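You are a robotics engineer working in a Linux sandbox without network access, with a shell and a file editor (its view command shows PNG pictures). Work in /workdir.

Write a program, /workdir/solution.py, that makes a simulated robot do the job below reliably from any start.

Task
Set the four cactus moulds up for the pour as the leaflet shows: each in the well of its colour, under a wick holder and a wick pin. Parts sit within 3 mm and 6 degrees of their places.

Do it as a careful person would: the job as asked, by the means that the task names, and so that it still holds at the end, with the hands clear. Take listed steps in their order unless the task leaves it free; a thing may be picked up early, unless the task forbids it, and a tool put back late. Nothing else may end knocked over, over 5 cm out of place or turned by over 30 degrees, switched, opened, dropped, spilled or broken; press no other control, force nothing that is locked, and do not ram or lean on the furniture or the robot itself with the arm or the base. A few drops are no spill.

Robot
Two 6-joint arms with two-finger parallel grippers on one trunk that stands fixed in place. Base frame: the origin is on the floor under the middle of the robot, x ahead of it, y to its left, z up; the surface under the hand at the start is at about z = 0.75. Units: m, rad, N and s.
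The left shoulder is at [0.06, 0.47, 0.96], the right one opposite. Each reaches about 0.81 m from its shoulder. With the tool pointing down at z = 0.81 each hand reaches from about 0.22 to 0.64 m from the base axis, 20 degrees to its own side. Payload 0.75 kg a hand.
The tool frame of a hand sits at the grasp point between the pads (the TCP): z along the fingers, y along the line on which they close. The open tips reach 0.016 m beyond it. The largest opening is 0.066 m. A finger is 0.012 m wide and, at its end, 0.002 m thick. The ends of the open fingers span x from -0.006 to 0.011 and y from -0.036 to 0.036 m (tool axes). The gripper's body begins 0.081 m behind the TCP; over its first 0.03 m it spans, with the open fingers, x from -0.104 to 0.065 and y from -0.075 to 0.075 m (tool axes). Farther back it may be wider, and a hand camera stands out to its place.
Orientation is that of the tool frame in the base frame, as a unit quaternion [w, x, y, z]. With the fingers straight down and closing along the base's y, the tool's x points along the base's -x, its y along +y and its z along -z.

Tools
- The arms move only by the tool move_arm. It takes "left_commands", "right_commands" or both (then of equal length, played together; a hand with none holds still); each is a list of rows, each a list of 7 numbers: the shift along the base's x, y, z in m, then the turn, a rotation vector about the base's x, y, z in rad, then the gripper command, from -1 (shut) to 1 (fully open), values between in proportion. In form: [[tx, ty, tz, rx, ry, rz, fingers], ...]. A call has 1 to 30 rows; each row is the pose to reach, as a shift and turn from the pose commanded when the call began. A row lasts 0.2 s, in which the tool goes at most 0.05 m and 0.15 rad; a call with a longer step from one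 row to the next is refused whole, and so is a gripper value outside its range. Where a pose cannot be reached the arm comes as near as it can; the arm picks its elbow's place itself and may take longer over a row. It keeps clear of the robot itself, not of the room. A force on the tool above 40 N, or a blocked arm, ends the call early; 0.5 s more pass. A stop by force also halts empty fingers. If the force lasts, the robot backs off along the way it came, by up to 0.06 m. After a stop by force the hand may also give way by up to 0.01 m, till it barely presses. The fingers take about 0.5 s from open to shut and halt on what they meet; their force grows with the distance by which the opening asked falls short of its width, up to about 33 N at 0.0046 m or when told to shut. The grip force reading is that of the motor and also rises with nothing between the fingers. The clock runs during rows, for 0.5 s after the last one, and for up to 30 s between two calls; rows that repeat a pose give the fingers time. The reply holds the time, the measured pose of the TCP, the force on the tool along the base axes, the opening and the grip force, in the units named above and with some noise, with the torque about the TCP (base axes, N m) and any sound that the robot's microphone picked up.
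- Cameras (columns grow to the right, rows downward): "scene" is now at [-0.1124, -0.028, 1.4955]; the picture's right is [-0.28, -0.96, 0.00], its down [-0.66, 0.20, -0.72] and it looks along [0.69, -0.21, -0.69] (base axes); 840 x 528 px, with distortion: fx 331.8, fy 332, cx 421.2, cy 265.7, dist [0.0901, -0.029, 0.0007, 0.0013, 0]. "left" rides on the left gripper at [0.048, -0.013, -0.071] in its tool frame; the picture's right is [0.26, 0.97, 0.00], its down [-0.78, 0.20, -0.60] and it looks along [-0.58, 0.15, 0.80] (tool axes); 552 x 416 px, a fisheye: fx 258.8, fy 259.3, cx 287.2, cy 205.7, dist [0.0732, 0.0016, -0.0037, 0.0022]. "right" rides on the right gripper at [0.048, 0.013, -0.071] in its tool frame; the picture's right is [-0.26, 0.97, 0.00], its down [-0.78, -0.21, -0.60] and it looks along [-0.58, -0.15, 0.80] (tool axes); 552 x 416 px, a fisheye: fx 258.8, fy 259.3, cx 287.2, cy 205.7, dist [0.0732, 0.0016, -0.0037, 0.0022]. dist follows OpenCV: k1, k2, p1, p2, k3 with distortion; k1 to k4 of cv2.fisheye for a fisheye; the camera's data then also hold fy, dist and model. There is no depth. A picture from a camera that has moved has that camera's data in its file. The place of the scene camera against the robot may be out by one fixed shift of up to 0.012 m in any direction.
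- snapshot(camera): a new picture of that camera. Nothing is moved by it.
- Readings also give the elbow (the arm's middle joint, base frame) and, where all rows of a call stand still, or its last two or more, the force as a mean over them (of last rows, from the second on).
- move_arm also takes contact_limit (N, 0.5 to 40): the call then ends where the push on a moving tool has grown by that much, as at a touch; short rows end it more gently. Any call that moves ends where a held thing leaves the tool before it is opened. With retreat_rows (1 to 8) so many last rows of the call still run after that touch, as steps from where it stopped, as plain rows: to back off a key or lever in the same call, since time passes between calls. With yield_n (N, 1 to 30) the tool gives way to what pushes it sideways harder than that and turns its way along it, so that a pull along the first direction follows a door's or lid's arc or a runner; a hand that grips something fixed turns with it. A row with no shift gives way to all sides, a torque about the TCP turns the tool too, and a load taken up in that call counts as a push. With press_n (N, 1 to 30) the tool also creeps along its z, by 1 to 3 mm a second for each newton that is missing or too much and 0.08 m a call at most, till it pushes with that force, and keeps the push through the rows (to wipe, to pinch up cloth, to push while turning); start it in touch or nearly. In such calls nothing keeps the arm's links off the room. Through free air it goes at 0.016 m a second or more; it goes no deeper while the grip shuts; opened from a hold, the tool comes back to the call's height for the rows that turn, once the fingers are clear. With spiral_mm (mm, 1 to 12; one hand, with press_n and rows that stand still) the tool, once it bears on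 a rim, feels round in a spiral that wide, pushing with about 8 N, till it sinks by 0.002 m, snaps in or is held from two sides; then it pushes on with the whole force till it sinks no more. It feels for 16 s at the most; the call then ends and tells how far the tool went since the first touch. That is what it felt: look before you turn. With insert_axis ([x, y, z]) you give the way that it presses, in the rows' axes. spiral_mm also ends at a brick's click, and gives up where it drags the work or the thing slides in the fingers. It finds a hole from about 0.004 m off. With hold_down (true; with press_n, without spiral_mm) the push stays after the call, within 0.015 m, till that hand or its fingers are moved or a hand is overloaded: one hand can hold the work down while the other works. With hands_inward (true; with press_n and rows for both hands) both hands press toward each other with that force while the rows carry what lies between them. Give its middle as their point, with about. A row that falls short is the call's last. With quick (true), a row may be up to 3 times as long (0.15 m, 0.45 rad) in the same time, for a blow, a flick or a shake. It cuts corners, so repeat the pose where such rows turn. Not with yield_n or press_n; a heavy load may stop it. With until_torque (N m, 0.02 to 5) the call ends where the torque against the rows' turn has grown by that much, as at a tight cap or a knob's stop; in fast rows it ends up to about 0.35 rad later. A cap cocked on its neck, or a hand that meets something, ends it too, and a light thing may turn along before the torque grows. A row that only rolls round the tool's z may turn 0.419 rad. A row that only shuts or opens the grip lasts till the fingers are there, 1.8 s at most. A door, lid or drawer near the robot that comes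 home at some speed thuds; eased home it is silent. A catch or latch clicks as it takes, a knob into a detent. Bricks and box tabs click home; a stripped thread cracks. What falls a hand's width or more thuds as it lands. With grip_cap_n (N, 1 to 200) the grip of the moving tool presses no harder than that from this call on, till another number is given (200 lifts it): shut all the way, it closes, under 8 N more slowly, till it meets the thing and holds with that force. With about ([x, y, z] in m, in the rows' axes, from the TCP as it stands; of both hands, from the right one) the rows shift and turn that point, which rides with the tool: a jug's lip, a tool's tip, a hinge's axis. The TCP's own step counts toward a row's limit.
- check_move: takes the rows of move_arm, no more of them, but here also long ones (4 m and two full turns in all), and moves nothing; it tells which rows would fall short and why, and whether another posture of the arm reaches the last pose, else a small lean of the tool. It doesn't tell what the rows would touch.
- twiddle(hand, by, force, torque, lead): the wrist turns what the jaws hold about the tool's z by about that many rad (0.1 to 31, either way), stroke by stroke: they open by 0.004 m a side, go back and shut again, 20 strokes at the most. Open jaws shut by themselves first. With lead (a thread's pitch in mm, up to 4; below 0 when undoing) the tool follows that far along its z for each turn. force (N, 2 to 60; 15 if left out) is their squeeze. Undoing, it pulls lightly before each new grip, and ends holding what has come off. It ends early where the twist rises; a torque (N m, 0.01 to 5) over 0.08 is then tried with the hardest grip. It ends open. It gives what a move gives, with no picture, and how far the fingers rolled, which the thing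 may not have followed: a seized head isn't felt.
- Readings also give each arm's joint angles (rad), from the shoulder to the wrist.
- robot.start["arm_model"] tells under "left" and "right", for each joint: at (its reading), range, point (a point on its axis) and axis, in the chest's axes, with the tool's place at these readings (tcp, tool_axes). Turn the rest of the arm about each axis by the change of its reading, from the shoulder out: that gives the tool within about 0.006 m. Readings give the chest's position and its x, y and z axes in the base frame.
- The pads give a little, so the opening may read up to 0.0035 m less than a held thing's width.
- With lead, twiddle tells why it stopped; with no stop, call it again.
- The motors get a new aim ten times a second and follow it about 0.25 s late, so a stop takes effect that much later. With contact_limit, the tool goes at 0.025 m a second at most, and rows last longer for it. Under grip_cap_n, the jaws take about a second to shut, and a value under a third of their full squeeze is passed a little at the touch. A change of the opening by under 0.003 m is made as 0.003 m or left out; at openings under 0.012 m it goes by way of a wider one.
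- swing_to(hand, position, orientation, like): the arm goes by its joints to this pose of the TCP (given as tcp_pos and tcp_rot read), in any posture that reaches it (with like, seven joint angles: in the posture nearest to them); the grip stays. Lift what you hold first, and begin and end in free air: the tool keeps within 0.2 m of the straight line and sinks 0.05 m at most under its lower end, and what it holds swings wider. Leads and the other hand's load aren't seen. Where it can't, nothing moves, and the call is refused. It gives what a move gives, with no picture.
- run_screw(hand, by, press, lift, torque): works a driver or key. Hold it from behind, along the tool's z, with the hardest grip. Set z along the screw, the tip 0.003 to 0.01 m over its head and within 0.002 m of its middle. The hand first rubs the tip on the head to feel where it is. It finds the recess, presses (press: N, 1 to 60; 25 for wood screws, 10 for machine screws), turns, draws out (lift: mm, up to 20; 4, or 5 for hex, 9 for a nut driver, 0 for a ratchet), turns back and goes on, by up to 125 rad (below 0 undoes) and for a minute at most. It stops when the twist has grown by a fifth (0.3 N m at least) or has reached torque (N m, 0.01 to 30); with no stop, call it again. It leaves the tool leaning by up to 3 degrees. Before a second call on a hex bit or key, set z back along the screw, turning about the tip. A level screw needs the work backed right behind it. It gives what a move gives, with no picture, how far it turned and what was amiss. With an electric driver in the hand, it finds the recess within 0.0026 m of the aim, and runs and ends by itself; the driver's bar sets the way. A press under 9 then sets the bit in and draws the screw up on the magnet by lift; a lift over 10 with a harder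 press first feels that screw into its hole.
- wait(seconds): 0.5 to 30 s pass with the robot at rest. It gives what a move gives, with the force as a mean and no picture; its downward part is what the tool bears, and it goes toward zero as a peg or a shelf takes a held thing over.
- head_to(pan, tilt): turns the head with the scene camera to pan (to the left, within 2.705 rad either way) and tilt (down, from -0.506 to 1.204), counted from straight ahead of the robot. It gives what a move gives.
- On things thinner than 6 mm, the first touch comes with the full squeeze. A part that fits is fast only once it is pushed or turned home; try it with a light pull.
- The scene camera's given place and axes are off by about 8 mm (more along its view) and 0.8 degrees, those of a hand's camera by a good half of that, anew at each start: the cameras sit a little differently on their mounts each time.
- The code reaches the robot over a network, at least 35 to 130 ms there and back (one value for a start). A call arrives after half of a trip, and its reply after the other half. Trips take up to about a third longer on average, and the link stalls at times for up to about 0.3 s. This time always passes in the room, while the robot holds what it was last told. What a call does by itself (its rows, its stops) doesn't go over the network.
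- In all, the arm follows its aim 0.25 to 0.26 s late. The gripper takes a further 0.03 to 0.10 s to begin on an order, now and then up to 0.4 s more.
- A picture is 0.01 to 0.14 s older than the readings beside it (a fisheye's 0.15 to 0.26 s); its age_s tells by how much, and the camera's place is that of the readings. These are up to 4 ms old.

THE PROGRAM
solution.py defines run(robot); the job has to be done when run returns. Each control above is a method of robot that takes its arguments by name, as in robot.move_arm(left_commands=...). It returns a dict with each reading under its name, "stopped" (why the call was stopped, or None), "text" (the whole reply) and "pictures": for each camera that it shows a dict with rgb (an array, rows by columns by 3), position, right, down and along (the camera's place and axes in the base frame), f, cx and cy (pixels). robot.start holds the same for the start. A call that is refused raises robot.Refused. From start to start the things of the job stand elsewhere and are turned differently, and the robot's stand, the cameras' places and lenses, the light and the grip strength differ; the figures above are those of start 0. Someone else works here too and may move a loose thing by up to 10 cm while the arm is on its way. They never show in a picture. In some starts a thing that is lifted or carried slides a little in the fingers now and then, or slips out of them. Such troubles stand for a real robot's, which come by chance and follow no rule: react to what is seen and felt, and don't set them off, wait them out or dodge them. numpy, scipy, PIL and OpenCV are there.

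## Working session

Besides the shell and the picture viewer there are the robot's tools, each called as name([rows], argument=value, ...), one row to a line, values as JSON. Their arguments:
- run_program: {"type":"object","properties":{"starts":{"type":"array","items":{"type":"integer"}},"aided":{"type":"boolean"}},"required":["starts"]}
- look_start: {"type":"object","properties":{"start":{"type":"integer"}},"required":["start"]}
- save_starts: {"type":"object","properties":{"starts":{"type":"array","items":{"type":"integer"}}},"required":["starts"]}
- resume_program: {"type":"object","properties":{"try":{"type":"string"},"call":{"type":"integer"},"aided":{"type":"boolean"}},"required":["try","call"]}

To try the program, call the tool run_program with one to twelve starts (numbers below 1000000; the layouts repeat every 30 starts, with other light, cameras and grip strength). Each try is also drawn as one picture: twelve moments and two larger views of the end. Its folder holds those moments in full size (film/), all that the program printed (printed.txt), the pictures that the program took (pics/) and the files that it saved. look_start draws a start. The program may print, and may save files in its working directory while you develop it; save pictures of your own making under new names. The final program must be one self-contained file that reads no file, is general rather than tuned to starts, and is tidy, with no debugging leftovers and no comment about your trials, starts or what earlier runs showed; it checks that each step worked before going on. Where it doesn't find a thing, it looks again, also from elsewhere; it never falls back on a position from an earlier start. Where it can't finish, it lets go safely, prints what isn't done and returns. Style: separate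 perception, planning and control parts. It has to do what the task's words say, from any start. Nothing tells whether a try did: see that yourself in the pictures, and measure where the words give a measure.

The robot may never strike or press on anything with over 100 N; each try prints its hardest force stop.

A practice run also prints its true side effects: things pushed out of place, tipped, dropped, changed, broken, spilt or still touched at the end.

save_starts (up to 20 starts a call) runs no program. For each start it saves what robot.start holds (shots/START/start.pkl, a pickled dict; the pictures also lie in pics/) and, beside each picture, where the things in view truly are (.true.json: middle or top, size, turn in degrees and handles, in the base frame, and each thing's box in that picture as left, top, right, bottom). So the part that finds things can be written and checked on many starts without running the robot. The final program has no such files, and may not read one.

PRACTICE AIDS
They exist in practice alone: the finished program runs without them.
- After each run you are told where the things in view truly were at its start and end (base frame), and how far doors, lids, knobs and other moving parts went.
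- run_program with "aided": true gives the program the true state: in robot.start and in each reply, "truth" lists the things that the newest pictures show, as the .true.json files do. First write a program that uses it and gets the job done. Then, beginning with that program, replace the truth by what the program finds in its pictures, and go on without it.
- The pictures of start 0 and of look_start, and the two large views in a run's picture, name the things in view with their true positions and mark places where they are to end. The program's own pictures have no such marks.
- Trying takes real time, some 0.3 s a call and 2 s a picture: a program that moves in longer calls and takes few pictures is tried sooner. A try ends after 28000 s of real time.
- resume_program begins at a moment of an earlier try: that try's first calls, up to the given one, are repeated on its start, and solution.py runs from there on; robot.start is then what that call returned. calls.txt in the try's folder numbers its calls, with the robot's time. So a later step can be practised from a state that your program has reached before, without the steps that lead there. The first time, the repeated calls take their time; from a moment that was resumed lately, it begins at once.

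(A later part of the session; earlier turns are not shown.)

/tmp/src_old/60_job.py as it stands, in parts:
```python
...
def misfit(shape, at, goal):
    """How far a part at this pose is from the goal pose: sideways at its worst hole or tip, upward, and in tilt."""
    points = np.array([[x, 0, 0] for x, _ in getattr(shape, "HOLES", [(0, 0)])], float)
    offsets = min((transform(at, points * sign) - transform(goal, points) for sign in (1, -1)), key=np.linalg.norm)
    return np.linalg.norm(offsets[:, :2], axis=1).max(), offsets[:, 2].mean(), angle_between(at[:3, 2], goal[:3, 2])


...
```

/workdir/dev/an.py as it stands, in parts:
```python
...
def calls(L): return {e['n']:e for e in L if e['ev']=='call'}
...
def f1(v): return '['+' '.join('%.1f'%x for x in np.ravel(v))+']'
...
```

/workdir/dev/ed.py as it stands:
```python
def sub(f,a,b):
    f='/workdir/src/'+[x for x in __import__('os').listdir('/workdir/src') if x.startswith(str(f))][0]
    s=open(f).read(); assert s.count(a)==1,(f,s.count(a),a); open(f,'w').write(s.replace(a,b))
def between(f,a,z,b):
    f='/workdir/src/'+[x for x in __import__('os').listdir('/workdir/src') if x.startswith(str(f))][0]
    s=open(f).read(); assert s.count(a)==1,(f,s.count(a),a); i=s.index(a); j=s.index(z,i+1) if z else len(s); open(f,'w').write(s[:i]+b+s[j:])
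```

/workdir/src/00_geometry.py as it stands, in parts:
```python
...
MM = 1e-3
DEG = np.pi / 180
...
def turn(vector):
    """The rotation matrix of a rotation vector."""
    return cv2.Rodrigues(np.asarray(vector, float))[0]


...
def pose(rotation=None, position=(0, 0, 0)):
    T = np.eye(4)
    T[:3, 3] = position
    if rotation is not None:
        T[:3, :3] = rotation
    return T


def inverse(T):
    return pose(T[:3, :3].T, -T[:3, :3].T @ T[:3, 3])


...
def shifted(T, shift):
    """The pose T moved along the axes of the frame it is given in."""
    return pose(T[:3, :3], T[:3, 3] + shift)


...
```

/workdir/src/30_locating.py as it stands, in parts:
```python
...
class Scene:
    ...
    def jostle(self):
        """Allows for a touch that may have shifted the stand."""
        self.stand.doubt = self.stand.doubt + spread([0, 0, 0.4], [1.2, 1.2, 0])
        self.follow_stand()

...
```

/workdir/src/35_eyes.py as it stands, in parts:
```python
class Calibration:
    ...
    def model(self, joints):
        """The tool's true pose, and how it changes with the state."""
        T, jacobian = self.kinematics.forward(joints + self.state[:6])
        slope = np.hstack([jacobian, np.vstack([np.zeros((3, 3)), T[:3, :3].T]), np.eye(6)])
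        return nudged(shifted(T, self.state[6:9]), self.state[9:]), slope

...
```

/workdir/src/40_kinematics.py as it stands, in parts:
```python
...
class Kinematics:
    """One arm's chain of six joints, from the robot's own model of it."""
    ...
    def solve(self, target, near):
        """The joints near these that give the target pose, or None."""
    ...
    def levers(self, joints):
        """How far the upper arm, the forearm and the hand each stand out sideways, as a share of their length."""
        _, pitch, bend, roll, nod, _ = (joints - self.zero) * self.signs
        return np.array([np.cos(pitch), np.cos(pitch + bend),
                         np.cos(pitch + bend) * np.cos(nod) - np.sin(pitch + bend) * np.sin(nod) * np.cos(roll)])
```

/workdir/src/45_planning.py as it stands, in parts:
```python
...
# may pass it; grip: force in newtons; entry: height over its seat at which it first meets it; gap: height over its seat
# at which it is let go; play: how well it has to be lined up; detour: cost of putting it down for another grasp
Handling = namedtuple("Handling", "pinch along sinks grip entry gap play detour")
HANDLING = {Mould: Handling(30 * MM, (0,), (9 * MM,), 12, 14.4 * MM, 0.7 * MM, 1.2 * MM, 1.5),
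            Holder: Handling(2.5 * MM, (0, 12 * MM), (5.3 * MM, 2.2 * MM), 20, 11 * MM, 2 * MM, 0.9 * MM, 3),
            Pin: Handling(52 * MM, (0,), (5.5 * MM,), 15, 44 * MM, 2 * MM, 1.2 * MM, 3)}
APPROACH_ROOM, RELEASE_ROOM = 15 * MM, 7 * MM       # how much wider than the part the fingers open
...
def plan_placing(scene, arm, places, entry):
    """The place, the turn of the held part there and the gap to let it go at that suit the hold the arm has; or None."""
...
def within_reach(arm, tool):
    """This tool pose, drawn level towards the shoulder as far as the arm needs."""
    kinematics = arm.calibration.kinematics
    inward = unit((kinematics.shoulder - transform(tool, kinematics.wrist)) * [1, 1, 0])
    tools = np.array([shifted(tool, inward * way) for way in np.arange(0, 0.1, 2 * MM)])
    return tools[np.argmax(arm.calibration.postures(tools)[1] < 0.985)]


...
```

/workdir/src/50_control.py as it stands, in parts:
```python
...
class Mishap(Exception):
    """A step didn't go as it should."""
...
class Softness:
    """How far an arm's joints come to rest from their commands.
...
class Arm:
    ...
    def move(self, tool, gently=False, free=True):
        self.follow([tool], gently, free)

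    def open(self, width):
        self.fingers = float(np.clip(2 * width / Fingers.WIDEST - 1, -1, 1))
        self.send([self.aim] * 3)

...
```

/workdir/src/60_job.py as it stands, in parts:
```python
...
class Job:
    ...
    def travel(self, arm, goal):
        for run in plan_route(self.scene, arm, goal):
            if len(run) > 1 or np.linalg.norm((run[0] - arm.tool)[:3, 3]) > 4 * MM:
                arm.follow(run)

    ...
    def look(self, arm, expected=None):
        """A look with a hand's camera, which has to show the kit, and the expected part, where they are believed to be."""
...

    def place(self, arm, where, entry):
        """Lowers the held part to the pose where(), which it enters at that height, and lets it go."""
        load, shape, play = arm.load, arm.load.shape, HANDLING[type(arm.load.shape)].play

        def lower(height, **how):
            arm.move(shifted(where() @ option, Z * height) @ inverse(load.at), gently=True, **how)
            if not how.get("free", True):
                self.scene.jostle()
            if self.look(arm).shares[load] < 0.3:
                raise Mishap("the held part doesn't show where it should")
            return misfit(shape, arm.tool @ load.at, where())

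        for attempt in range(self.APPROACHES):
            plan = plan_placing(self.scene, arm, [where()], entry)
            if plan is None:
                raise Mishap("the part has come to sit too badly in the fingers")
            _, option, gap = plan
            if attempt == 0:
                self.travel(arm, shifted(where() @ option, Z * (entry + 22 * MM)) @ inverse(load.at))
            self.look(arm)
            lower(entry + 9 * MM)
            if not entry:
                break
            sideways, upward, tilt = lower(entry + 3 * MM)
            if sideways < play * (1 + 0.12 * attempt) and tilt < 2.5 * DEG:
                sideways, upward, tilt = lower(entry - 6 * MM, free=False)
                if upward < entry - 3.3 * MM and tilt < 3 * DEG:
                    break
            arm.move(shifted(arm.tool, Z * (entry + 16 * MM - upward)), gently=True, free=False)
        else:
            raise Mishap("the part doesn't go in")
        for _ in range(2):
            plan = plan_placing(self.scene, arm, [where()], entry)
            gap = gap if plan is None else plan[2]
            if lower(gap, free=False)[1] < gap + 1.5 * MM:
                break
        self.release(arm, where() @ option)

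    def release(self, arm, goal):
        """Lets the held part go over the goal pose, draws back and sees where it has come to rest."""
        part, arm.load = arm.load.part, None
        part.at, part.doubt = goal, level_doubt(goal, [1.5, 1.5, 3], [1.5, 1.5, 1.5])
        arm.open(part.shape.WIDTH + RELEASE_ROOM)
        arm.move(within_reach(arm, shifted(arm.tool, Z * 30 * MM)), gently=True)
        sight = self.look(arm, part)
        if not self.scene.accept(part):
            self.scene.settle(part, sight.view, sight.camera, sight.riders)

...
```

```bash
cd /workdir && cat dev/ed.py && cat > /tmp/e1.py <<'EOF'
exec(open('/workdir/dev/ed.py').read())
sub(45,'''at which it is let go; play: how well it has to be lined up; detour: cost of putting it down for another grasp
''','''at which it is let go; play: how well it has to be lined up, before it enters and just after; detour: cost of
# putting it down for another grasp
''')
sub(45,"0.7 * MM, 1.2 * MM, 1.5)","0.7 * MM, (1.2 * MM, 1.2 * MM), 1.5)")
sub(45,"2 * MM, 0.9 * MM, 3)","2 * MM, (0.9 * MM, 3 * MM), 3)")
sub(45,"2 * MM, 1.2 * MM, 3)}","2 * MM, (1.2 * MM, 3 * MM), 3)}")
between(60,"    def place(self, arm, where, entry):","    def release(self",'''    def place(self, arm, where, entry):
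        """Lowers the held part to the pose where(), which it enters at that height, and lets it go.

        It goes down by stages.  Where it isn't lined up, or catches, it rises for a new approach.
        """
        load, shape = arm.load, arm.load.shape
        before, inside = HANDLING[type(shape)].play
        stages = [(entry + 3 * MM, before), (entry - 6 * MM, inside)] if entry else []

        def lower(height, play=np.inf):
            """Tells whether the part has come down to this height, lined up within play."""
            arm.move(shifted(where() @ option, Z * height) @ inverse(load.at), gently=True, free=height > entry + 2.5 * MM)
            if height < entry:
                self.scene.jostle()
            if self.look(arm).shares[load] < 0.3:
                raise Mishap("the held part doesn't show where it should")
            sideways, upward, tilt = misfit(shape, arm.tool @ load.at, where())
            return sideways < play and upward < height + 2.7 * MM and tilt < 3 * DEG

        for attempt in range(self.APPROACHES):
            plan = plan_placing(self.scene, arm, [where()], entry)
            if plan is None:
                raise Mishap("the part has come to sit too badly in the fingers")
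            _, option, gap = plan
            if attempt == 0:
                self.travel(arm, shifted(where() @ option, Z * (entry + 22 * MM)) @ inverse(load.at))
            self.look(arm)
            lower(entry + 9 * MM + gap * (not entry))
            if all(lower(height, play * (1 + 0.1 * attempt)) for height, play in stages):
                gap = (plan_placing(self.scene, arm, [where()], entry) or plan)[2]
                if lower(gap) or self.sits_level(arm, where()) and lower(gap):
                    return self.release(arm, where() @ option)
            upward = misfit(shape, arm.tool @ load.at, where())[1]
            arm.move(within_reach(arm, shifted(arm.tool, Z * (entry + 16 * MM - upward))), gently=True, free=False)
        raise Mishap("the part doesn't go in")

''')
EOF
sed -n '/def place/,/def release/p' src/60_job.py | head -3; python3 dev/an.py show 016_start27 176 420 | grep -v ' mv ' | cut -c1-170 | awk 'NR<150'
```

```text
def sub(f,a,b):
    f='/workdir/src/'+[x for x in __import__('os').listdir('/workdir/src') if x.startswith(str(f))][0]
    s=open(f).read(); assert s.count(a)==1,(f,s.count(a),a); open(f,'w').write(s.replace(a,b))
def between(f,a,z,b):
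    f='/workdir/src/'+[x for x in __import__('os').listdir('/workdir/src') if x.startswith(str(f))][0]
    s=open(f).read(); assert s.count(a)==1,(f,s.count(a),a); i=s.index(a); j=s.index(z,i+1) if z else len(s); open(f,'w').write(s[:i]+b+s[j:])
    def place(self, arm, where, entry):
        """Lowers the held part to the pose where(), which it enters at that height, and lets it go."""
        load, shape, play = arm.load, arm.load.shape, HANDLING[type(arm.load.shape)].play
178 look [-0.1 0.0 -0.0] 0.0° stand:84 load:77 dload [-0.0 0.0 -0.0 -0.0 -0.0 0.0] togoal [0.8 -0.5 23.5] tilt 0.2 E[-1.2 -0.5 0.5] t0
180 look [0.4 -0.2 0.1] 0.1° board:92 stand:85 load:76 dload [-0.0 0.0 -0.0 -0.0 -0.0 0.0] togoal [-0.6 -0.6 14.1] tilt 0.4 E[-1.5 -0.5 1.1] t1
182 look [0.0 -0.0 -0.1] 0.0° board:92 stand:84 load:87 dload [0.0 -0.0 -0.0 -0.0 -0.0 0.0] togoal [-0.3 -0.2 9.8] tilt 0.1 E[-1.3 -0.2 0.8] t0
184 look [-0.0 0.0 -0.0] 0.1° board:88 stand:82 load:86 dload [-0.0 -0.0 -0.0 -0.0 -0.0 0.0] togoal [-0.4 -0.2 1.0] tilt 0.2 E[-1.4 -0.2 1.0] t0
187 look [-0.1 0.2 0.2] 0.0° board:100 stand:91 
187 accept Mpi True [0.1 120.2 8.5] tilt 0.4
===== ('Holder', 'pink')
--- pick H1 right [444.9 -399.8 771.0] lean 8
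192 look [-0.8 1.2 0.5] 0.3° board:100 stand:100 
194 look [0.2 0.1 -0.0] 0.1° board:100 stand:94 
196 look [-0.3 -0.2 0.2] 0.2° board:100 
197 shut w 13.4 f 20.3
198 look [0.1 -0.0 0.0] 0.0° board:91 load:94 dload [-0.3 0.1 -0.8 -0.0 -0.4 0.5] E[0.1 0.7 -0.1] t0
200 look [-0.4 0.3 -0.2] 0.1° board:95 stand:100 load:85 dload [-0.2 0.0 0.0 -0.0 -0.0 -0.0] E[0.5 0.2 -0.5] t0
--- place [-0.0 119.9 49.0]
203 look [-0.3 -0.5 -0.3] 0.1° stand:96 load:88 dload [-0.2 -0.0 0.0 0.0 -0.0 -0.0] togoal [-0.2 -0.0 32.3] tilt 0.6 E[-0.2 -0.1 -0.2] t1
205 look [0.1 0.2 0.1] 0.1° stand:96 load:88 dload [-0.2 0.0 0.0 -0.0 -0.0 -0.0] togoal [0.3 0.8 22.0] tilt 0.5 E[0.2 0.8 -0.5] t1
207 look [0.1 -0.2 0.1] 0.0° stand:96 load:89 dload [-0.0 0.0 0.0 -0.0 -0.0 -0.0] togoal [-0.7 0.9 16.2] tilt 0.2 E[0.3 -0.1 -0.3] t0
209 look [-0.4 -0.1 -0.1] 0.1° stand:95 load:89 dload [-0.1 0.0 0.0 -0.0 -0.0 -0.0] togoal [-0.4 1.5 28.2] tilt 0.5 E[-0.5 0.4 -0.3] t0
211 look [0.1 0.1 -0.1] 0.0° stand:96 load:90 dload [-0.1 0.0 0.0 0.0 -0.0 -0.0] togoal [0.5 1.2 23.3] tilt 0.1 E[-0.6 0.2 -0.2] t1
213 look [-0.1 -0.3 -0.1] 0.1° stand:95 load:85 dload [-0.0 -0.0 -0.0 0.0 -0.0 0.0] togoal [-0.6 -1.0 14.1] tilt 0.3 E[0.4 -0.1 -0.4] t0
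215 look [-0.1 0.1 0.0] 0.1° stand:96 load:89 dload [-0.1 -0.0 -0.0 -0.0 -0.0 0.0] togoal [1.1 0.6 29.4] tilt 0.3 E[0.0 0.6 -0.1] t1
217 look [0.1 -0.3 -0.2] 0.1° stand:94 load:88 dload [-0.0 0.0 0.0 -0.0 -0.0 -0.0] togoal [-0.3 -0.9 18.3] tilt 0.5 E[-0.4 0.1 -0.2] t0
219 look [-0.1 -0.0 0.0] 0.0° stand:95 load:89 dload [-0.0 -0.0 0.0 0.0 -0.0 0.0] togoal [0.3 -0.0 15.3] tilt 0.2 E[0.3 -0.1 -0.2] t1
221 look [-0.1 -0.0 -0.0] 0.0° stand:94 load:91 dload [0.0 -0.0 -0.0 0.0 0.0 0.0] togoal [0.2 0.1 6.0] tilt 0.0 E[0.1 0.1 -0.5] t1
223 look [0.0 -0.0 0.1] 0.0° stand:95 load:90 dload [0.0 0.0 -0.0 -0.0 0.0 0.0] togoal [0.0 -0.4 2.5] tilt 0.0 E[0.0 0.6 0.0] t1
226 look [-0.1 -0.1 -0.0] 0.1° stand:93 
226 accept H1 True [-0.1 119.7 49.1] tilt 0.4
===== ('Holder', 'blue')
--- pick H3 right [443.8 -439.8 771.1] lean 7
230 look [-0.5 1.1 0.6] 0.2° board:98 stand:100 
232 look [-0.0 -0.0 -0.2] 0.2° board:96 
234 look [0.2 -0.1 0.1] 0.1° board:98 
235 shut w 13.4 f 20.8
236 look [-0.2 0.1 0.1] 0.0° board:92 load:91 dload [-0.5 -0.1 -1.8 0.1 -0.4 -0.2] E[0.3 0.3 -0.1] t0
238 look [-0.2 0.4 0.1] 0.1° board:84 load:87 dload [-0.1 0.1 0.1 -0.0 -0.0 -0.0] E[-0.1 0.7 -0.1] t0
--- place [-0.0 39.9 49.0]
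241 look [-0.4 -0.7 0.1] 0.1° board:100 stand:93 load:90 dload [-0.1 0.1 0.1 -0.0 -0.0 -0.0] togoal [-0.1 -2.2 32.8] tilt 0.2 E[-0.2 -0.3 0.2] t0
243 look [0.0 -0.0 -0.3] 0.1° stand:96 load:87 dload [-0.1 0.0 0.1 -0.0 -0.0 -0.0] togoal [0.8 1.8 21.7] tilt 0.5 E[-0.3 0.7 0.2] t1
245 look [0.0 -0.0 0.2] 0.1° stand:96 load:89 dload [-0.1 -0.0 0.0 0.0 -0.0 -0.0] togoal [-1.2 0.9 13.8] tilt 0.3 E[-0.2 0.7 0.3] t0
247 look [-0.1 0.0 0.0] 0.0° stand:95 load:88 dload [-0.1 0.0 0.0 -0.0 -0.0 -0.0] togoal [-1.7 0.3 25.8] tilt 0.4 E[-0.8 0.2 0.3] t0
249 look [-0.1 -0.1 0.0] 0.0° stand:95 load:88 dload [-0.1 -0.0 0.0 -0.0 -0.0 0.0] togoal [-1.3 1.3 21.7] tilt 0.3 E[-0.4 0.2 0.2] t1
251 look [-0.1 -0.2 0.1] 0.1° stand:97 load:84 dload [-0.0 -0.0 0.0 0.0 -0.0 0.0] togoal [-1.6 -0.8 12.2] tilt 0.7 E[-0.6 0.1 0.7] t0
253 look [-0.2 0.2 -0.2] 0.0° stand:96 load:87 dload [-0.1 0.0 0.0 -0.0 -0.0 -0.0] togoal [-1.5 -0.9 25.6] tilt 0.7 E[-0.5 0.0 0.1] t0
255 look [0.2 -0.1 0.0] 0.0° stand:94 load:87 dload [-0.1 0.0 0.1 0.0 -0.0 -0.0] togoal [0.9 -0.9 21.5] tilt 0.3 E[-0.2 -0.1 -0.0] t1
257 look [-0.1 -0.2 -0.1] 0.0° stand:93 load:87 dload [-0.1 -0.0 0.0 0.0 -0.0 -0.0] togoal [-0.0 -1.8 13.8] tilt 0.5 E[-0.1 0.1 0.3] t0
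259 look [0.1 0.1 0.3] 0.0° stand:94 load:89 dload [-0.1 -0.0 0.0 -0.0 -0.0 -0.0] togoal [0.1 -1.6 26.0] tilt 0.7 E[-1.0 0.3 0.5] t0
261 look [0.0 -0.3 -0.1] 0.1° stand:95 load:88 dload [-0.1 0.0 0.0 -0.0 -0.0 -0.0] togoal [0.6 -0.3 22.0] tilt 0.2 E[-0.4 0.6 0.5] t1
263 look [-0.0 -0.0 0.1] 0.1° stand:95 load:87 dload [-0.0 -0.0 0.0 0.0 -0.0 0.0] togoal [-1.1 -1.7 11.2] tilt 0.7 E[-0.1 0.2 0.7] t1
265 look [-0.2 0.2 0.1] 0.1° stand:95 load:89 dload [-0.1 -0.0 0.0 -0.0 -0.0 0.0] togoal [-0.7 -1.4 26.2] tilt 0.8 E[-0.7 0.5 -0.3] t1
267 look [0.1 -0.1 -0.1] 0.0° stand:96 load:96 dload [-0.1 -0.0 0.0 0.0 -0.0 -0.0] togoal [0.9 0.4 21.8] tilt 0.2 E[-0.1 0.3 0.3] t1
269 look [-0.1 -0.2 -0.2] 0.0° stand:96 load:95 dload [-0.0 -0.0 0.0 0.0 -0.0 0.0] togoal [0.5 0.3 15.1] tilt 0.2 E[-0.5 0.2 0.6] t1
271 look [0.0 -0.1 0.3] 0.0° stand:94 load:95 dload [0.0 0.1 0.0 -0.0 0.0 0.0] togoal [-0.5 0.1 5.1] tilt 0.2 E[-0.6 0.0 0.6] t1
273 look [0.0 0.1 -0.1] 0.0° stand:96 load:91 dload [0.0 -0.0 0.0 0.0 -0.0 -0.0] togoal [-0.5 -0.0 3.9] tilt 0.3 E[-0.6 -0.2 0.4] t1
276 look [-0.4 0.0 -0.1] 0.1° stand:92 
276 accept H3 True [-0.4 39.9 49.1] tilt 0.1
===== ('Holder', 'yellow')
--- pick H2 right [443.0 -480.3 771.1] lean 8
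280 look [0.1 1.3 0.2] 0.3° board:95 
282 look [0.1 -0.2 0.4] 0.2° board:100 
284 look [-0.1 -0.1 -0.3] 0.1° board:100 
285 shut w 13.4 f 20.4
286 look [0.1 -0.1 -0.0] 0.1° board:97 load:88 dload [0.0 -0.0 -0.5 -0.4 -0.4 0.1] E[-0.0 1.2 -1.7] t0
288 look [-0.1 0.3 0.3] 0.0° board:95 load:82 dload [-0.2 0.2 -0.0 -0.0 -0.0 0.0] E[0.1 1.0 -1.2] t0
--- place [-0.1 -40.2 49.0]
291 look [-0.5 -0.8 0.5] 0.2° board:100 stand:92 load:85 dload [-0.1 0.1 -0.0 -0.0 -0.0 -0.0] togoal [1.0 -0.8 34.1] tilt 0.5 E[-0.1 -0.0 -0.4] t0
293 look [0.1 0.1 0.1] 0.2° board:87 stand:97 load:79 dload [-0.1 0.0 -0.0 -0.0 -0.0 0.0] togoal [0.1 -0.2 21.1] tilt 0.3 E[0.0 0.6 0.6] t0
295 look [-0.0 -0.1 0.3] 0.1° board:84 stand:97 load:85 dload [-0.1 0.0 -0.0 -0.0 -0.0 -0.0] togoal [-0.8 0.4 14.7] tilt 0.3 E[0.1 0.2 0.2] t0
297 look [-0.1 0.1 -0.0] 0.0° board:88 stand:95 H0:41 load:82 dload [-0.0 -0.0 -0.0 0.0 -0.0 0.0] togoal [-1.5 -0.1 26.3] tilt 0.8 E[-0.6 0.8 -0.2] t0
299 look [0.0 0.0 -0.1] 0.1° board:86 stand:95 load:85 dload [-0.1 0.0 -0.0 -0.0 -0.0 -0.0] togoal [0.3 1.5 21.2] tilt 0.2 E[0.2 0.3 -0.3] t1
301 look [0.1 -0.1 0.3] 0.0° board:84 stand:98 load:82 dload [-0.1 0.0 0.0 0.0 -0.0 -0.0] togoal [-0.8 -0.0 14.0] tilt 0.4 E[0.1 0.8 0.5] t0
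303 look [-0.0 0.0 -0.3] 0.0° stand:96 load:84 dload [0.0 0.1 0.0 -0.0 -0.0 0.0] togoal [-0.4 0.3 5.2] tilt 0.2 E[-0.5 0.1 -0.3] t1
305 look [-0.0 -0.0 -0.1] 0.0° stand:97 load:86 dload [-0.0 -0.1 -0.0 0.0 -0.0 -0.0] togoal [-0.4 0.2 4.0] tilt 0.3 E[-0.5 0.0 0.5] t1
308 look [-0.3 0.1 0.2] 0.1° board:100 stand:93 
308 accept H2 True [-0.4 -39.9 49.0] tilt 0.2
===== ('Holder', 'purple')
--- pick H0 right [442.0 -520.8 771.1] lean 8
311 look [0.4 1.3 0.4] 0.2° board:100 
313 look [-0.1 -0.1 -0.1] 0.2° board:100 
315 look [-0.0 0.1 -0.2] 0.1° board:100 
316 shut w 13.4 f 21.2
317 look [-0.0 -0.1 0.1] 0.0° board:97 load:89 dload [-0.7 -0.1 -0.4 -0.7 -0.5 0.0] E[0.7 1.1 -0.5] t0
319 look [0.1 0.2 -0.0] 0.0° board:94 load:84 dload [-0.4 0.3 -0.0 -0.0 -0.1 -0.0] E[0.3 0.9 -1.7] t0
--- place [-0.1 -120.2 49.0]
321 look [-0.3 -0.2 0.8] 0.2° board:92 stand:94 load:90 dload [-0.2 0.0 0.0 0.0 -0.0 -0.0] togoal [-1.5 -0.5 33.2] tilt 0.9 E[-0.6 0.3 -0.3] t0
323 look [-0.1 0.1 0.1] 0.1° board:94 stand:97 load:88 dload [-0.2 0.0 -0.0 0.0 -0.0 -0.0] togoal [0.3 0.7 19.9] tilt 0.6 E[0.2 0.6 0.4] t0
325 look [0.1 -0.1 0.2] 0.1° board:92 stand:98 load:90 dload [-0.1 -0.0 0.0 0.0 -0.0 0.0] togoal [-0.2 -0.1 14.0] tilt 0.3 E[-0.3 0.8 0.5] t1
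327 look [0.0 0.1 -0.0] 0.0° board:93 stand:96 load:89 dload [0.0 -0.0 -0.0 0.0 0.0 0.0] togoal [0.5 0.4 5.2] tilt 0.2 E[-0.6 0.2 0.7] t1
329 look [-0.1 0.1 0.1] 0.0° board:93 stand:97 load:89 dload [-0.0 0.0 0.0 -0.0 -0.0 0.0] togoal [-0.5 -0.0 2.5] tilt 0.3 E[-0.6 -0.2 0.0] t1
332 look [-0.1 0.2 0.3] 0.1° board:94 stand:91 
332 accept H0 True [-0.4 -120.1 48.9] tilt 0.0
===== ('Pin', 'pink')
--- pick P3 right [315.4 -357.0 762.0] lean 8
335 look [0.0 0.1 1.0] 0.3° board:96 stand:78 
337 look [0.1 0.0 -0.1] 0.1° board:91 stand:76 
339 look [-0.1 -0.1 -0.1] 0.1° board:84 stand:75 
340 shut w 12.8 f 12.7
342 look [-0.0 0.2 0.5] 0.1° board:96 stand:85 load:94 dload [-0.2 -0.0 0.0 -0.0 -0.3 -0.2] E[0.6 -0.0 -0.5] t0
--- place [-0.0 119.8 10.1]
345 look [-0.6 0.0 -0.3] 0.2° board:100 stand:89 load:70 dload [0.0 -0.1 0.0 0.0 -0.0 -0.1] togoal [-1.0 -2.1 67.6] tilt 0.1 E[-0.1 0.6 -0.3] t0
347 look [0.0 0.1 0.1] 0.0° board:100 stand:78 load:82 dload [0.0 -0.0 -0.0 0.0 0.0 -0.2] togoal [0.6 -0.3 52.6] tilt 0.1 E[-0.6 0.4 -0.3] t0
349 look [0.3 -0.1 -0.2] 0.0° board:100 stand:82 load:89 dload [-0.1 1.1 0.0 -0.1 -0.0 -0.0] togoal [-1.0 -1.2 43.2] tilt 0.4 E[-0.3 0.4 -0.7] t0
351 look [-0.0 0.1 -0.0] 0.0° board:100 stand:81 load:82 dload [0.0 -0.5 -0.0 0.1 0.0 -0.2] togoal [-1.5 -0.5 61.6] tilt 0.2 E[0.3 0.3 -0.3] t0
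353 look [0.1 -0.1 -0.1] 0.0° board:93 stand:80 load:82 dload [0.0 -0.2 -0.0 0.1 0.0 -0.0] togoal [-0.1 1.8 54.4] tilt 0.3 E[-0.2 0.6 -0.5] t0
355 look [0.2 -0.0 0.1] 0.0° board:93 stand:81 load:86 dload [0.0 -0.1 -0.0 -0.0 -0.0 0.0] togoal [-0.4 1.8 49.2] tilt 0.2 E[-0.4 0.5 -0.7] t0
357 look [-0.2 0.0 -0.2] 0.1° board:100 stand:83 load:74 dload [0.0 -0.1 -0.0 0.1 0.0 -0.1] togoal [-0.2 2.3 61.6] tilt 0.3 E[-0.1 1.0 -0.3] t0
359 look [0.2 0.1 0.1] 0.1° board:100 stand:82 load:76 dload [0.0 -0.1 -0.0 0.0 0.0 -0.1] togoal [0.7 1.7 57.0] tilt 0.2 E[-0.2 0.3 -0.9] t0
361 look [0.3 -0.1 0.1] 0.1° board:100 stand:83 load:80 dload [0.0 -0.1 -0.0 0.0 -0.0 -0.0] togoal [-0.3 0.5 47.2] tilt 0.3 E[-0.2 1.2 -0.7] t0
363 look [-0.0 0.0 -0.2] 0.1° board:100 stand:89 load:88 dload [0.0 0.1 -0.0 0.0 0.0 0.0] togoal [-0.4 -0.7 37.3] tilt 0.3 E[0.6 1.1 -0.6] t1
365 look [0.2 -0.2 0.1] 0.1° stand:90 load:81 dload [0.0 0.0 0.0 -0.0 0.0 -0.1] togoal [0.8 -0.0 2.9] tilt 0.3 E[-0.4 0.7 -1.0] t1
368 look [-0.2 0.2 -0.2] 0.1° stand:89 
368 accept P3 True [0.2 119.9 9.8] tilt 0.1
===== ('Pin', 'blue')
--- pick P1 right [314.5 -407.3 762.0] lean 7
371 look [-0.1 0.5 0.8] 0.4° board:98 stand:83 
373 look [0.1 -0.0 0.2] 0.1° board:93 stand:74 H3:51 
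375 look [0.0 0.1 -0.1] 0.1° board:81 stand:74 H3:40 
376 shut w 12.8 f 10.4
378 look [-0.1 0.3 0.4] 0.1° board:98 stand:79 load:85 dload [-0.9 -0.1 0.1 0.1 -0.5 0.1] E[0.8 0.3 -0.0] t1
--- place [-0.3 40.0 10.1]
381 look [-0.3 0.1 0.2] 0.1° board:100 stand:88 load:75 dload [0.0 0.1 0.0 -0.0 -0.0 -0.0] togoal [-0.5 -0.5 67.2] tilt 0.1 E[0.1 0.4 0.3] t0
383 look [-0.2 -0.2 -0.0] 0.0° board:100 stand:90 load:69 dload [0.0 -0.0 -0.0 -0.0 0.0 -0.1] togoal [0.5 0.2 54.3] tilt 0.1 E[0.1 0.2 0.4] t0
385 look [0.5 -0.1 -0.1] 0.1° board:100 stand:86 load:80 dload [0.0 0.2 0.0 0.0 -0.0 -0.0] togoal [-1.6 -1.4 44.6] tilt 0.5 E[0.2 0.7 -0.3] t0
387 look [-0.0 0.3 0.1] 0.0° board:92 stand:90 load:77 dload [0.0 -0.3 0.0 0.0 0.0 -0.1] togoal [-2.1 -1.7 60.1] tilt 0.9 E[-0.1 0.5 -0.8] t0
389 look [0.0 -0.1 -0.1] 0.0° board:100 stand:88 load:68 dload [-0.0 0.1 -0.0 0.0 0.0 -0.0] togoal [0.6 0.2 56.0] tilt 0.3 E[0.1 1.0 0.1] t1
391 look [-0.1 -0.1 -0.1] 0.1° board:100 stand:84 load:87 dload [-0.0 -0.0 0.0 0.0 -0.0 -0.0] togoal [-0.6 -1.0 46.0] tilt 0.4 E[0.2 0.1 0.1] t0
393 look [0.2 -0.0 -0.0] 0.0° board:100 stand:87 load:79 dload [0.0 0.0 0.0 0.0 0.0 -0.0] togoal [0.6 0.0 39.2] tilt 0.3 E[0.4 1.1 -0.7] t0
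395 look [-0.0 0.0 -0.3] 0.0° stand:93 load:88 dload [0.0 -0.0 0.0 -0.0 -0.0 -0.0] togoal [0.2 -0.2 2.7] tilt 0.4 E[-0.1 0.9 -0.2] t0
398 look [-0.1 0.2 0.4] 0.1° stand:92 P1:57 
398 accept P1 True [-0.2 39.9 10.1] tilt 0.2
===== ('Pin', 'yellow')
--- pick P2 right [313.5 -457.2 762.0] lean 7
401 look [0.2 0.6 0.8] 0.5° board:96 stand:78 
403 look [0.1 0.1 -0.0] 0.1° board:94 stand:79 
405 look [-0.0 -0.1 -0.0] 0.1° board:80 stand:78 H2:41 
406 shut w 12.8 f 12.9
408 look [-0.1 0.1 0.4] 0.2° board:98 stand:92 load:80 dload [-0.3 -0.3 0.0 0.1 -0.4 -0.1] E[1.1 -0.1 -0.4] t0
--- place [-0.4 -39.8 10.0]
411 look [-0.5 -0.1 0.4] 0.0° board:95 stand:85 load:81 dload [-0.0 -0.0 0.0 -0.1 0.0 0.0] togoal [-0.3 -1.7 65.9] tilt 0.7 E[0.2 0.8 -0.1] t0
413 look [0.2 -0.1 0.1] 0.0° board:100 stand:88 load:88 dload [0.1 0.1 0.0 0.0 0.0 -0.0] togoal [0.1 1.5 54.2] tilt 0.1 E[-0.3 0.6 0.3] t0
415 look [0.2 0.0 -0.1] 0.1° board:100 stand:91 load:96 dload [0.0 0.0 0.0 0.0 -0.0 -0.0] togoal [0.6 -0.3 46.7] tilt 0.1 E[0.2 0.8 -0.2] t0
417 look [0.1 0.1 -0.0] 0.1° board:100 stand:90 load:91 dload [0.0 0.0 0.0 0.0 -0.0 -0.0] togoal [0.1 -0.9 38.1] tilt 0.0 E[-0.3 0.1 0.1] t0
419 look [-0.1 -0.0 -0.3] 0.0° stand:88 load:88 dload [-0.0 0.0 0.0 -0.0 -0.0 -0.1] togoal [-0.2 -1.1 1.5] tilt 0.1 E[0.4 1.0 -0.5] t0
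```

```bash
cd /workdir && cat > dev/joint.py <<'EOF'
exec(open('/workdir/dev/an.py').read().split("if __name__")[0])
def moves(a):
    """every move_arm call: side, q0, commanded joints per row, q1"""
    d,L=load(a); model=L[0]['model']; K={}; out=[]; aim={}; q={}
    C=[e for e in L if e['ev']=='call']
    def rp(r,h):
        w,x,y,z=r[h+'_tcp_rot']; return pose(Rotation.from_quat([x,y,z,w]).as_matrix(),r[h+'_tcp_pos'])
    F={e['n']:e for e in L if e['ev']=='follow' and 'tool' in e}
    for c in C:
        r=c['reply']
        if not K and 'chest axes' in r: K={h:Kinematics(model[h],pose(np.array(r['chest axes']).T,r['chest position'])) for h in('left','right')}
        if c['name']=='swing_to':
            h=c['kw']['hand']; w,x,y,z=c['kw']['orientation']; aim[h]=pose(Rotation.from_quat([x,y,z,w]).as_matrix(),c['kw']['position'])
        elif c['name']=='move_arm': h='left' if 'left_commands' in c['kw'] else 'right'
        else: continue
        q1=K[h].solve(rp(r,h),np.array(r[h+'_joint angles'])[Kinematics.USED])
        if c['name']=='move_arm':
            rows=np.array(c['kw'][h+'_commands']); A=aim[h]; u=[K[h].solve(A,q[h])]
            for row in rows:
                T=pose(turn(row[3:6])@A[:3,:3],A[:3,3]+row[:3]); s=K[h].solve(T,u[-1] if u[-1] is not None else q1); u.append(s)
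            aim[h]=rp(r,h) if r.get('stopped') else T
            if all(x is not None for x in u): out.append(dict(run=a,n=c['n'],side=h,K=K[h],q0=q[h],q1=q1,u=np.array(u),f=F.get(c['n']),t=r['t'],kw=c['kw'],width=r[h+'_gripper_width'],stopped=r.get('stopped')))
        q[h]=q1
    return out
if __name__=='__main__':
    M=moves(sys.argv[1])
    for m in M:
        if int(sys.argv[2])<=m['n']<=int(sys.argv[3]):
            f=m['f']; sag=Softness.SAG@m['K'].levers(m['q1'])
            print(m['n'],len(m['u'])-1,'%.1f'%m['t'],'dq',f1((m['q1']-m['q0'])*1e3),'du',f1((m['u'][-1]-m['u'][0])*1e3),'lag',f1((m['u'][-1]-m['q1']+sag)*1e3),'err',f and f1((f['tool']-f['target'])[:3,3]*1e3))
EOF
python3 dev/joint.py 016_start27 239 275
```

```text
239 6 373.1 dq [0.5 -88.9 -30.4 9.7 118.9 -12.8] du [-0.8 -86.4 -30.3 9.1 115.9 -15.8] lag [-1.2 -8.3 -7.8 -5.1 1.3 6.8] err [0.1 0.9 0.8]
240 18 377.3 dq [591.8 354.3 -635.3 -84.2 309.0 603.3] du [595.7 377.1 -647.4 -80.6 320.9 596.4] lag [2.7 21.5 -19.0 -1.5 13.0 -0.2] err [0.3 -1.4 -0.3]
242 8 379.6 dq [4.7 22.2 -1.8 -2.2 -25.0 10.9] du [1.6 19.4 18.1 2.7 -39.1 5.4] lag [-0.4 18.9 0.9 3.3 -1.0 -5.7] err [0.7 1.8 2.0]
244 6 381.6 dq [-1.5 8.7 12.0 6.9 -13.9 -6.0] du [-5.3 8.0 16.3 5.7 -14.4 -4.9] lag [-4.3 18.2 5.1 2.2 -1.6 -4.6] err [-1.2 0.9 -0.4]
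246 8 384.4 dq [-1.2 -18.6 -9.1 3.7 28.8 -4.6] du [2.8 -47.6 -28.3 0.5 37.4 -0.4] lag [-0.3 -10.9 -14.1 -1.1 7.0 -0.3] err [-0.3 -0.6 -1.2]
248 5 386.6 dq [0.7 1.4 13.1 -1.2 -25.7 2.0] du [-5.2 36.2 21.6 3.2 -26.8 -3.9] lag [-6.2 23.9 -5.6 3.4 6.1 -6.2] err [-1.2 1.4 1.7]
250 6 388.5 dq [-3.1 18.9 -1.3 2.2 -3.7 -2.6] du [-1.4 11.3 -3.4 -0.3 -13.9 1.9] lag [-4.6 16.5 -7.9 0.9 -4.2 -1.7] err [-1.4 -0.3 -1.9]
252 8 391.1 dq [-1.2 -19.5 -13.0 2.5 32.0 -6.6] du [1.0 -47.5 -18.0 1.6 44.3 -3.7] lag [-2.4 -11.7 -12.8 -0.0 8.1 1.1] err [0.4 -0.3 -1.2]
254 5 393.3 dq [-2.8 -0.6 17.2 -1.1 -33.6 3.0] du [-2.6 34.1 25.5 1.6 -34.0 1.8] lag [-2.2 23.0 -4.6 2.6 7.8 -0.1] err [0.6 -0.8 1.5]
256 6 395.2 dq [-0.1 16.1 -3.5 0.5 0.5 4.5] du [2.1 11.6 -2.5 1.2 -14.4 2.3] lag [-0.1 18.7 -3.6 3.3 -7.1 -2.3] err [0.1 -1.5 -0.0]
258 8 397.9 dq [-0.8 -14.2 -17.0 3.9 35.2 -4.8] du [-1.4 -46.3 -21.5 -0.3 43.9 -2.2] lag [-0.7 -13.5 -8.0 -0.9 1.6 0.3] err [0.1 0.0 -1.3]
260 5 400.1 dq [1.5 0.5 13.9 -1.1 -28.3 2.7] du [2.2 32.1 26.6 2.7 -30.7 1.2] lag [0.0 18.1 4.7 2.9 -0.8 -1.3] err [0.6 0.1 2.1]
262 6 402.0 dq [-0.6 16.1 8.7 1.4 -13.4 1.2] du [0.7 14.5 6.0 -0.4 -14.6 0.2] lag [1.3 16.5 1.9 1.1 -2.1 -2.3] err [-1.0 -1.5 -2.9]
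264 8 404.7 dq [-1.2 -20.1 -17.1 2.7 36.8 -5.0] du [-1.1 -48.6 -29.6 2.2 44.9 -3.0] lag [1.4 -12.1 -10.5 0.6 6.0 -0.4] err [0.7 0.0 -0.8]
266 5 406.9 dq [1.3 4.9 7.3 -2.4 -24.9 0.7] du [0.2 33.1 25.5 -0.9 -35.4 -1.6] lag [0.3 16.1 7.7 2.1 -4.5 -2.7] err [0.8 0.6 2.0]
268 6 408.9 dq [0.1 7.7 9.6 0.4 -18.7 0.1] du [-0.1 11.2 7.9 -0.1 -15.1 2.3] lag [0.1 19.6 6.0 1.6 -0.9 -0.6] err [0.6 0.6 1.3]
270 7 411.0 dq [0.2 15.4 8.5 3.1 -19.6 -0.6] du [-0.5 14.6 7.6 -0.2 -20.5 3.5] lag [-0.5 18.8 5.0 -1.7 -1.9 3.5] err [-0.5 0.5 -0.3]
272 4 412.6 dq [-0.8 1.7 0.7 1.5 -1.0 -1.3] du [0.4 4.2 -9.0 -1.6 -0.8 1.6] lag [0.7 21.4 -4.8 -4.8 -1.7 6.4] err [-0.5 -0.1 0.5]
274 3 414.1 dq [0.4 5.5 -0.7 -2.1 -3.1 3.8] du [0.0 0.0 0.0 0.0 0.0 0.0] lag [0.3 15.9 -4.1 -2.7 1.5 2.6] err None
275 13 417.4 dq [-1.1 -43.1 -26.7 3.6 70.4 -11.2] du [-0.4 -67.8 -35.9 6.9 74.9 -11.1] lag [1.0 -9.1 -13.1 0.6 5.9 2.7] err [0.2 -0.5 -0.6]
```

```bash
cd /workdir && cat > /tmp/t.py <<'EOF'
exec(open('/workdir/dev/an.py').read().split("if __name__")[0])
d,L=load('016_start27'); C=calls(L)
for n in range(242,252):
    r=C[n]['reply']; print(n,C[n]['name'],r.get('t'),r.get('right_tcp_pos'),r.get('right_tcp_rot'),r.get('right_joint angles'),r.get('right_elbow'))
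    if 'pic' in r: print('    ',r['pic']['position'],r['pic']['along'],r['pic']['right'],r['pic'].get('age_s'))
print(C[242]['reply']['text'][:900])
EOF
python3 /tmp/t.py
```

```text
242 move_arm 379.6 [0.4686, -0.1285, 0.8449] [0.082, -0.014, 0.996, -0.021] [0.749, 0.684, 0.0, 1.276, -0.159, 1.094, 0.787] [0.2329, -0.3099, 1.1551]
243 snapshot None None None None None
     [ 0.41 -0.11  0.91] [ 0.71 -0.17 -0.69] [ 0.23  0.97 -0.  ] 0.187
244 move_arm 381.6 [0.4666, -0.1295, 0.8368] [0.077, -0.016, 0.997, -0.021] [0.747, 0.691, 0.0, 1.286, -0.15, 1.082, 0.78] [0.2338, -0.3088, 1.1531]
245 snapshot None None None None None
     [ 0.41 -0.12  0.9 ] [ 0.7  -0.16 -0.7 ] [ 0.23  0.97 -0.  ] 0.176
246 move_arm 384.4 [0.4663, -0.1303, 0.8488] [0.076, -0.015, 0.997, -0.021] [0.747, 0.674, 0.0, 1.278, -0.148, 1.11, 0.777] [0.2311, -0.3109, 1.1569]
247 snapshot None None None None None
     [ 0.41 -0.12  0.91] [ 0.7  -0.17 -0.7 ] [ 0.23  0.97 -0.  ] 0.189
248 move_arm 386.6 [0.4666, -0.1293, 0.8446] [0.08, -0.016, 0.997, -0.017] [0.747, 0.675, 0.0, 1.292, -0.148, 1.084, 0.777] [0.2318, -0.311, 1.1569]
249 snapshot None None None None None
     [ 0.41 -0.12  0.91] [ 0.7  -0.16 -0.69] [0.22 0.97 0.01] 0.167
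250 move_arm 388.5 [0.4665, -0.131, 0.835] [0.074, -0.016, 0.997, -0.021] [0.745, 0.693, 0.0, 1.29, -0.148, 1.082, 0.777] [0.2351, -0.3089, 1.1532]
251 snapshot None None None None None
     [ 0.41 -0.12  0.9 ] [ 0.69 -0.17 -0.7 ] [ 0.23  0.97 -0.01] 0.193
t: 379.6
left_tcp_pos: [0.2988, 0.5201, 1.0262]
left_tcp_rot: [-0.007, 0.0, 1.0, -0.002]
left_force: [0.5, -0.8, -0.7]
left_mean force: [-0.19, -0.13, -0.05]
left_moment: [0.0, -0.02, 0.02]
left_gripper_width: 0.0581
left_gripper_force: 0.0
left_joint angles: [-0.208, -0.363, 0.0, 2.053, 0.0, 1.466, -0.208]
left_elbow: [0.0101, 0.459, 1.2619]
right_tcp_pos: [0.4686, -0.1285, 0.8449]
right_tcp_rot: [0.082, -0.014, 0.996, -0.021]
right_force: [-1.2, -0.6, 0.9]
right_mean force: [0.05, -0.23, 1.08]
right_moment: [-0.05, 0.08, -0.03]
right_gripper_width: 0.0134
right_gripper_force: 20.2
right_joint angles: [0.749, 0.684, 0.0, 1.276, -0.159, 1.094, 0.787]
right_elbow: [0.2329, -0.3099, 1.1551]
right joints allow a turn about the tool's z of: [2.269, -3.84]
chest position: [0.0, -0.0002, 0.96]
chest axes: [[1.0, 0.0, 0.0], [0.0, 1.0, 0.0], [0.0, 0.0, 1.0]]
head pan, tilt: [-0.15, 0.949]
```

```bash
cd /workdir && cat > /tmp/t.py <<'EOF'
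exec(open('/workdir/dev/joint.py').read().split("if __name__")[0])
M=moves('016_start27'); d,L=load('016_start27'); C=calls(L)
np.set_printoptions(precision=6,suppress=True)
print(C[243]['reply']['pic'])
for m in M:
    if m['n'] in (246,248,252,254,258,260,264,266):
        sag=Softness.SAG@m['K'].levers(m['q1']); qr=np.array(C[m['n']]['reply']['right_joint angles'])[Kinematics.USED]
        print(m['n'],'q1-read',f1((m['q1']-qr)*1e3),'dq',f1((m['q1']-m['q0'])*1e3), m['kw'].get('contact_limit'))
        if m['n'] in(248,254,260,266):
            for u in m['u']: print('     ',f1((u-m['q0']+sag)*1e3))
EOF
python3 /tmp/t.py
```

```text
Traceback (most recent call last):
  File "/tmp/t.py", line 1, in <module>
    exec(open('/workdir/dev/joint.py').read().split("if __name__")[0])
    ~~~~^^^^^^^^^^^^^^^^^^^^^^^^^^^^^^^^^^^^^^^^^^^^^^^^^^^^^^^^^^^^^^
  File "<string>", line 1
    exec(open('/workdir/dev/an.py').read().split("
                                                 ^
SyntaxError: unterminated string literal (detected at line 1)
```

```bash
cd /workdir && sed -i "1s/.*/exec(open('\/workdir\/dev\/an.py').read().split('\\\\nif __'+'name__')[0])/" dev/joint.py && head -1 dev/joint.py && sed -i "1s/.*/exec(open('\/workdir\/dev\/joint.py').read().split('\\\\nif __name__')[0])/" /tmp/t.py && python3 /tmp/t.py
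```

```text
exec(open('/workdir/dev/an.py').read().split('\nif __'+'name__')[0])
{'position': array([ 0.4097, -0.1144,  0.9055]), 'right': array([ 0.2291,  0.9734, -0.0015]), 'down': array([ 0.6709, -0.1567,  0.7248]), 'along': array([ 0.7053, -0.1671, -0.689 ]), 'f': 258.8, 'cx': 287.2, 'cy': 205.7, 'fy': 259.3, 'dist': array([ 0.0732,  0.0016, -0.0037,  0.0022]), 'model': 'fisheye', 'age_s': 0.187}
246 q1-read [-0.8 -0.8 -0.2 0.2 -0.0 -1.1] dq [-1.2 -18.6 -9.1 3.7 28.8 -4.6] 30
248 q1-read [-0.0 -0.4 -1.1 -0.9 0.2 0.8] dq [0.7 1.4 13.1 -1.2 -25.7 2.0] 30
      [-0.3 -10.9 -14.1 -1.1 7.1 -0.3]
      [-2.6 6.4 -3.5 1.3 -5.1 -2.1]
      [-4.6 21.4 4.7 1.9 -15.2 -3.5]
      [-5.5 25.3 7.5 2.2 -19.7 -4.2]
      [-5.5 25.3 7.5 2.2 -19.7 -4.2]
      [-5.5 25.3 7.5 2.2 -19.7 -4.2]
252 q1-read [-1.3 -0.1 -1.3 0.8 -1.5 -1.3] dq [-1.2 -19.5 -13.0 2.5 32.0 -6.6] 30
254 q1-read [-0.1 -0.7 0.9 -0.3 -1.1 0.7] dq [-2.8 -0.6 17.2 -1.1 -33.6 3.0] 30
      [-2.4 -11.7 -12.8 -0.0 8.2 1.1]
      [-4.0 3.9 -0.8 0.9 -6.9 -0.4]
      [-4.7 18.4 9.6 1.3 -19.8 1.9]
      [-5.0 22.4 12.7 1.5 -25.8 2.9]
      [-5.0 22.4 12.7 1.5 -25.8 2.9]
      [-5.0 22.4 12.7 1.5 -25.8 2.9]
258 q1-read [1.0 1.2 -2.6 0.1 2.6 1.4] dq [-0.8 -14.2 -17.0 3.9 35.2 -4.8] 30
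260 q1-read [0.5 0.7 -2.7 -2.0 2.2 3.1] dq [1.5 0.5 13.9 -1.1 -28.3 2.7] 30
      [-0.7 -13.5 -8.0 -0.9 1.7 0.3]
      [-0.7 1.4 3.2 1.5 -7.9 -0.5]
      [0.8 14.4 14.9 1.7 -22.2 0.9]
      [1.5 18.6 18.6 1.8 -29.1 1.5]
      [1.5 18.6 18.6 1.8 -29.1 1.5]
      [1.5 18.6 18.6 1.8 -29.1 1.5]
264 q1-read [-1.2 -0.2 -0.1 0.1 1.7 -2.6] dq [-1.2 -20.1 -17.1 2.7 36.8 -5.0] 30
266 q1-read [0.1 -0.3 0.2 -2.3 0.8 0.0] dq [1.3 4.9 7.3 -2.4 -24.9 0.7] 30
      [1.4 -12.1 -10.5 0.6 6.1 -0.4]
      [0.6 3.2 0.7 1.0 -8.1 -1.7]
      [1.3 17.0 11.7 0.1 -22.5 -1.9]
      [1.6 21.0 15.0 -0.3 -29.4 -2.0]
      [1.6 21.0 15.0 -0.3 -29.4 -2.0]
      [1.6 21.0 15.0 -0.3 -29.4 -2.0]
```

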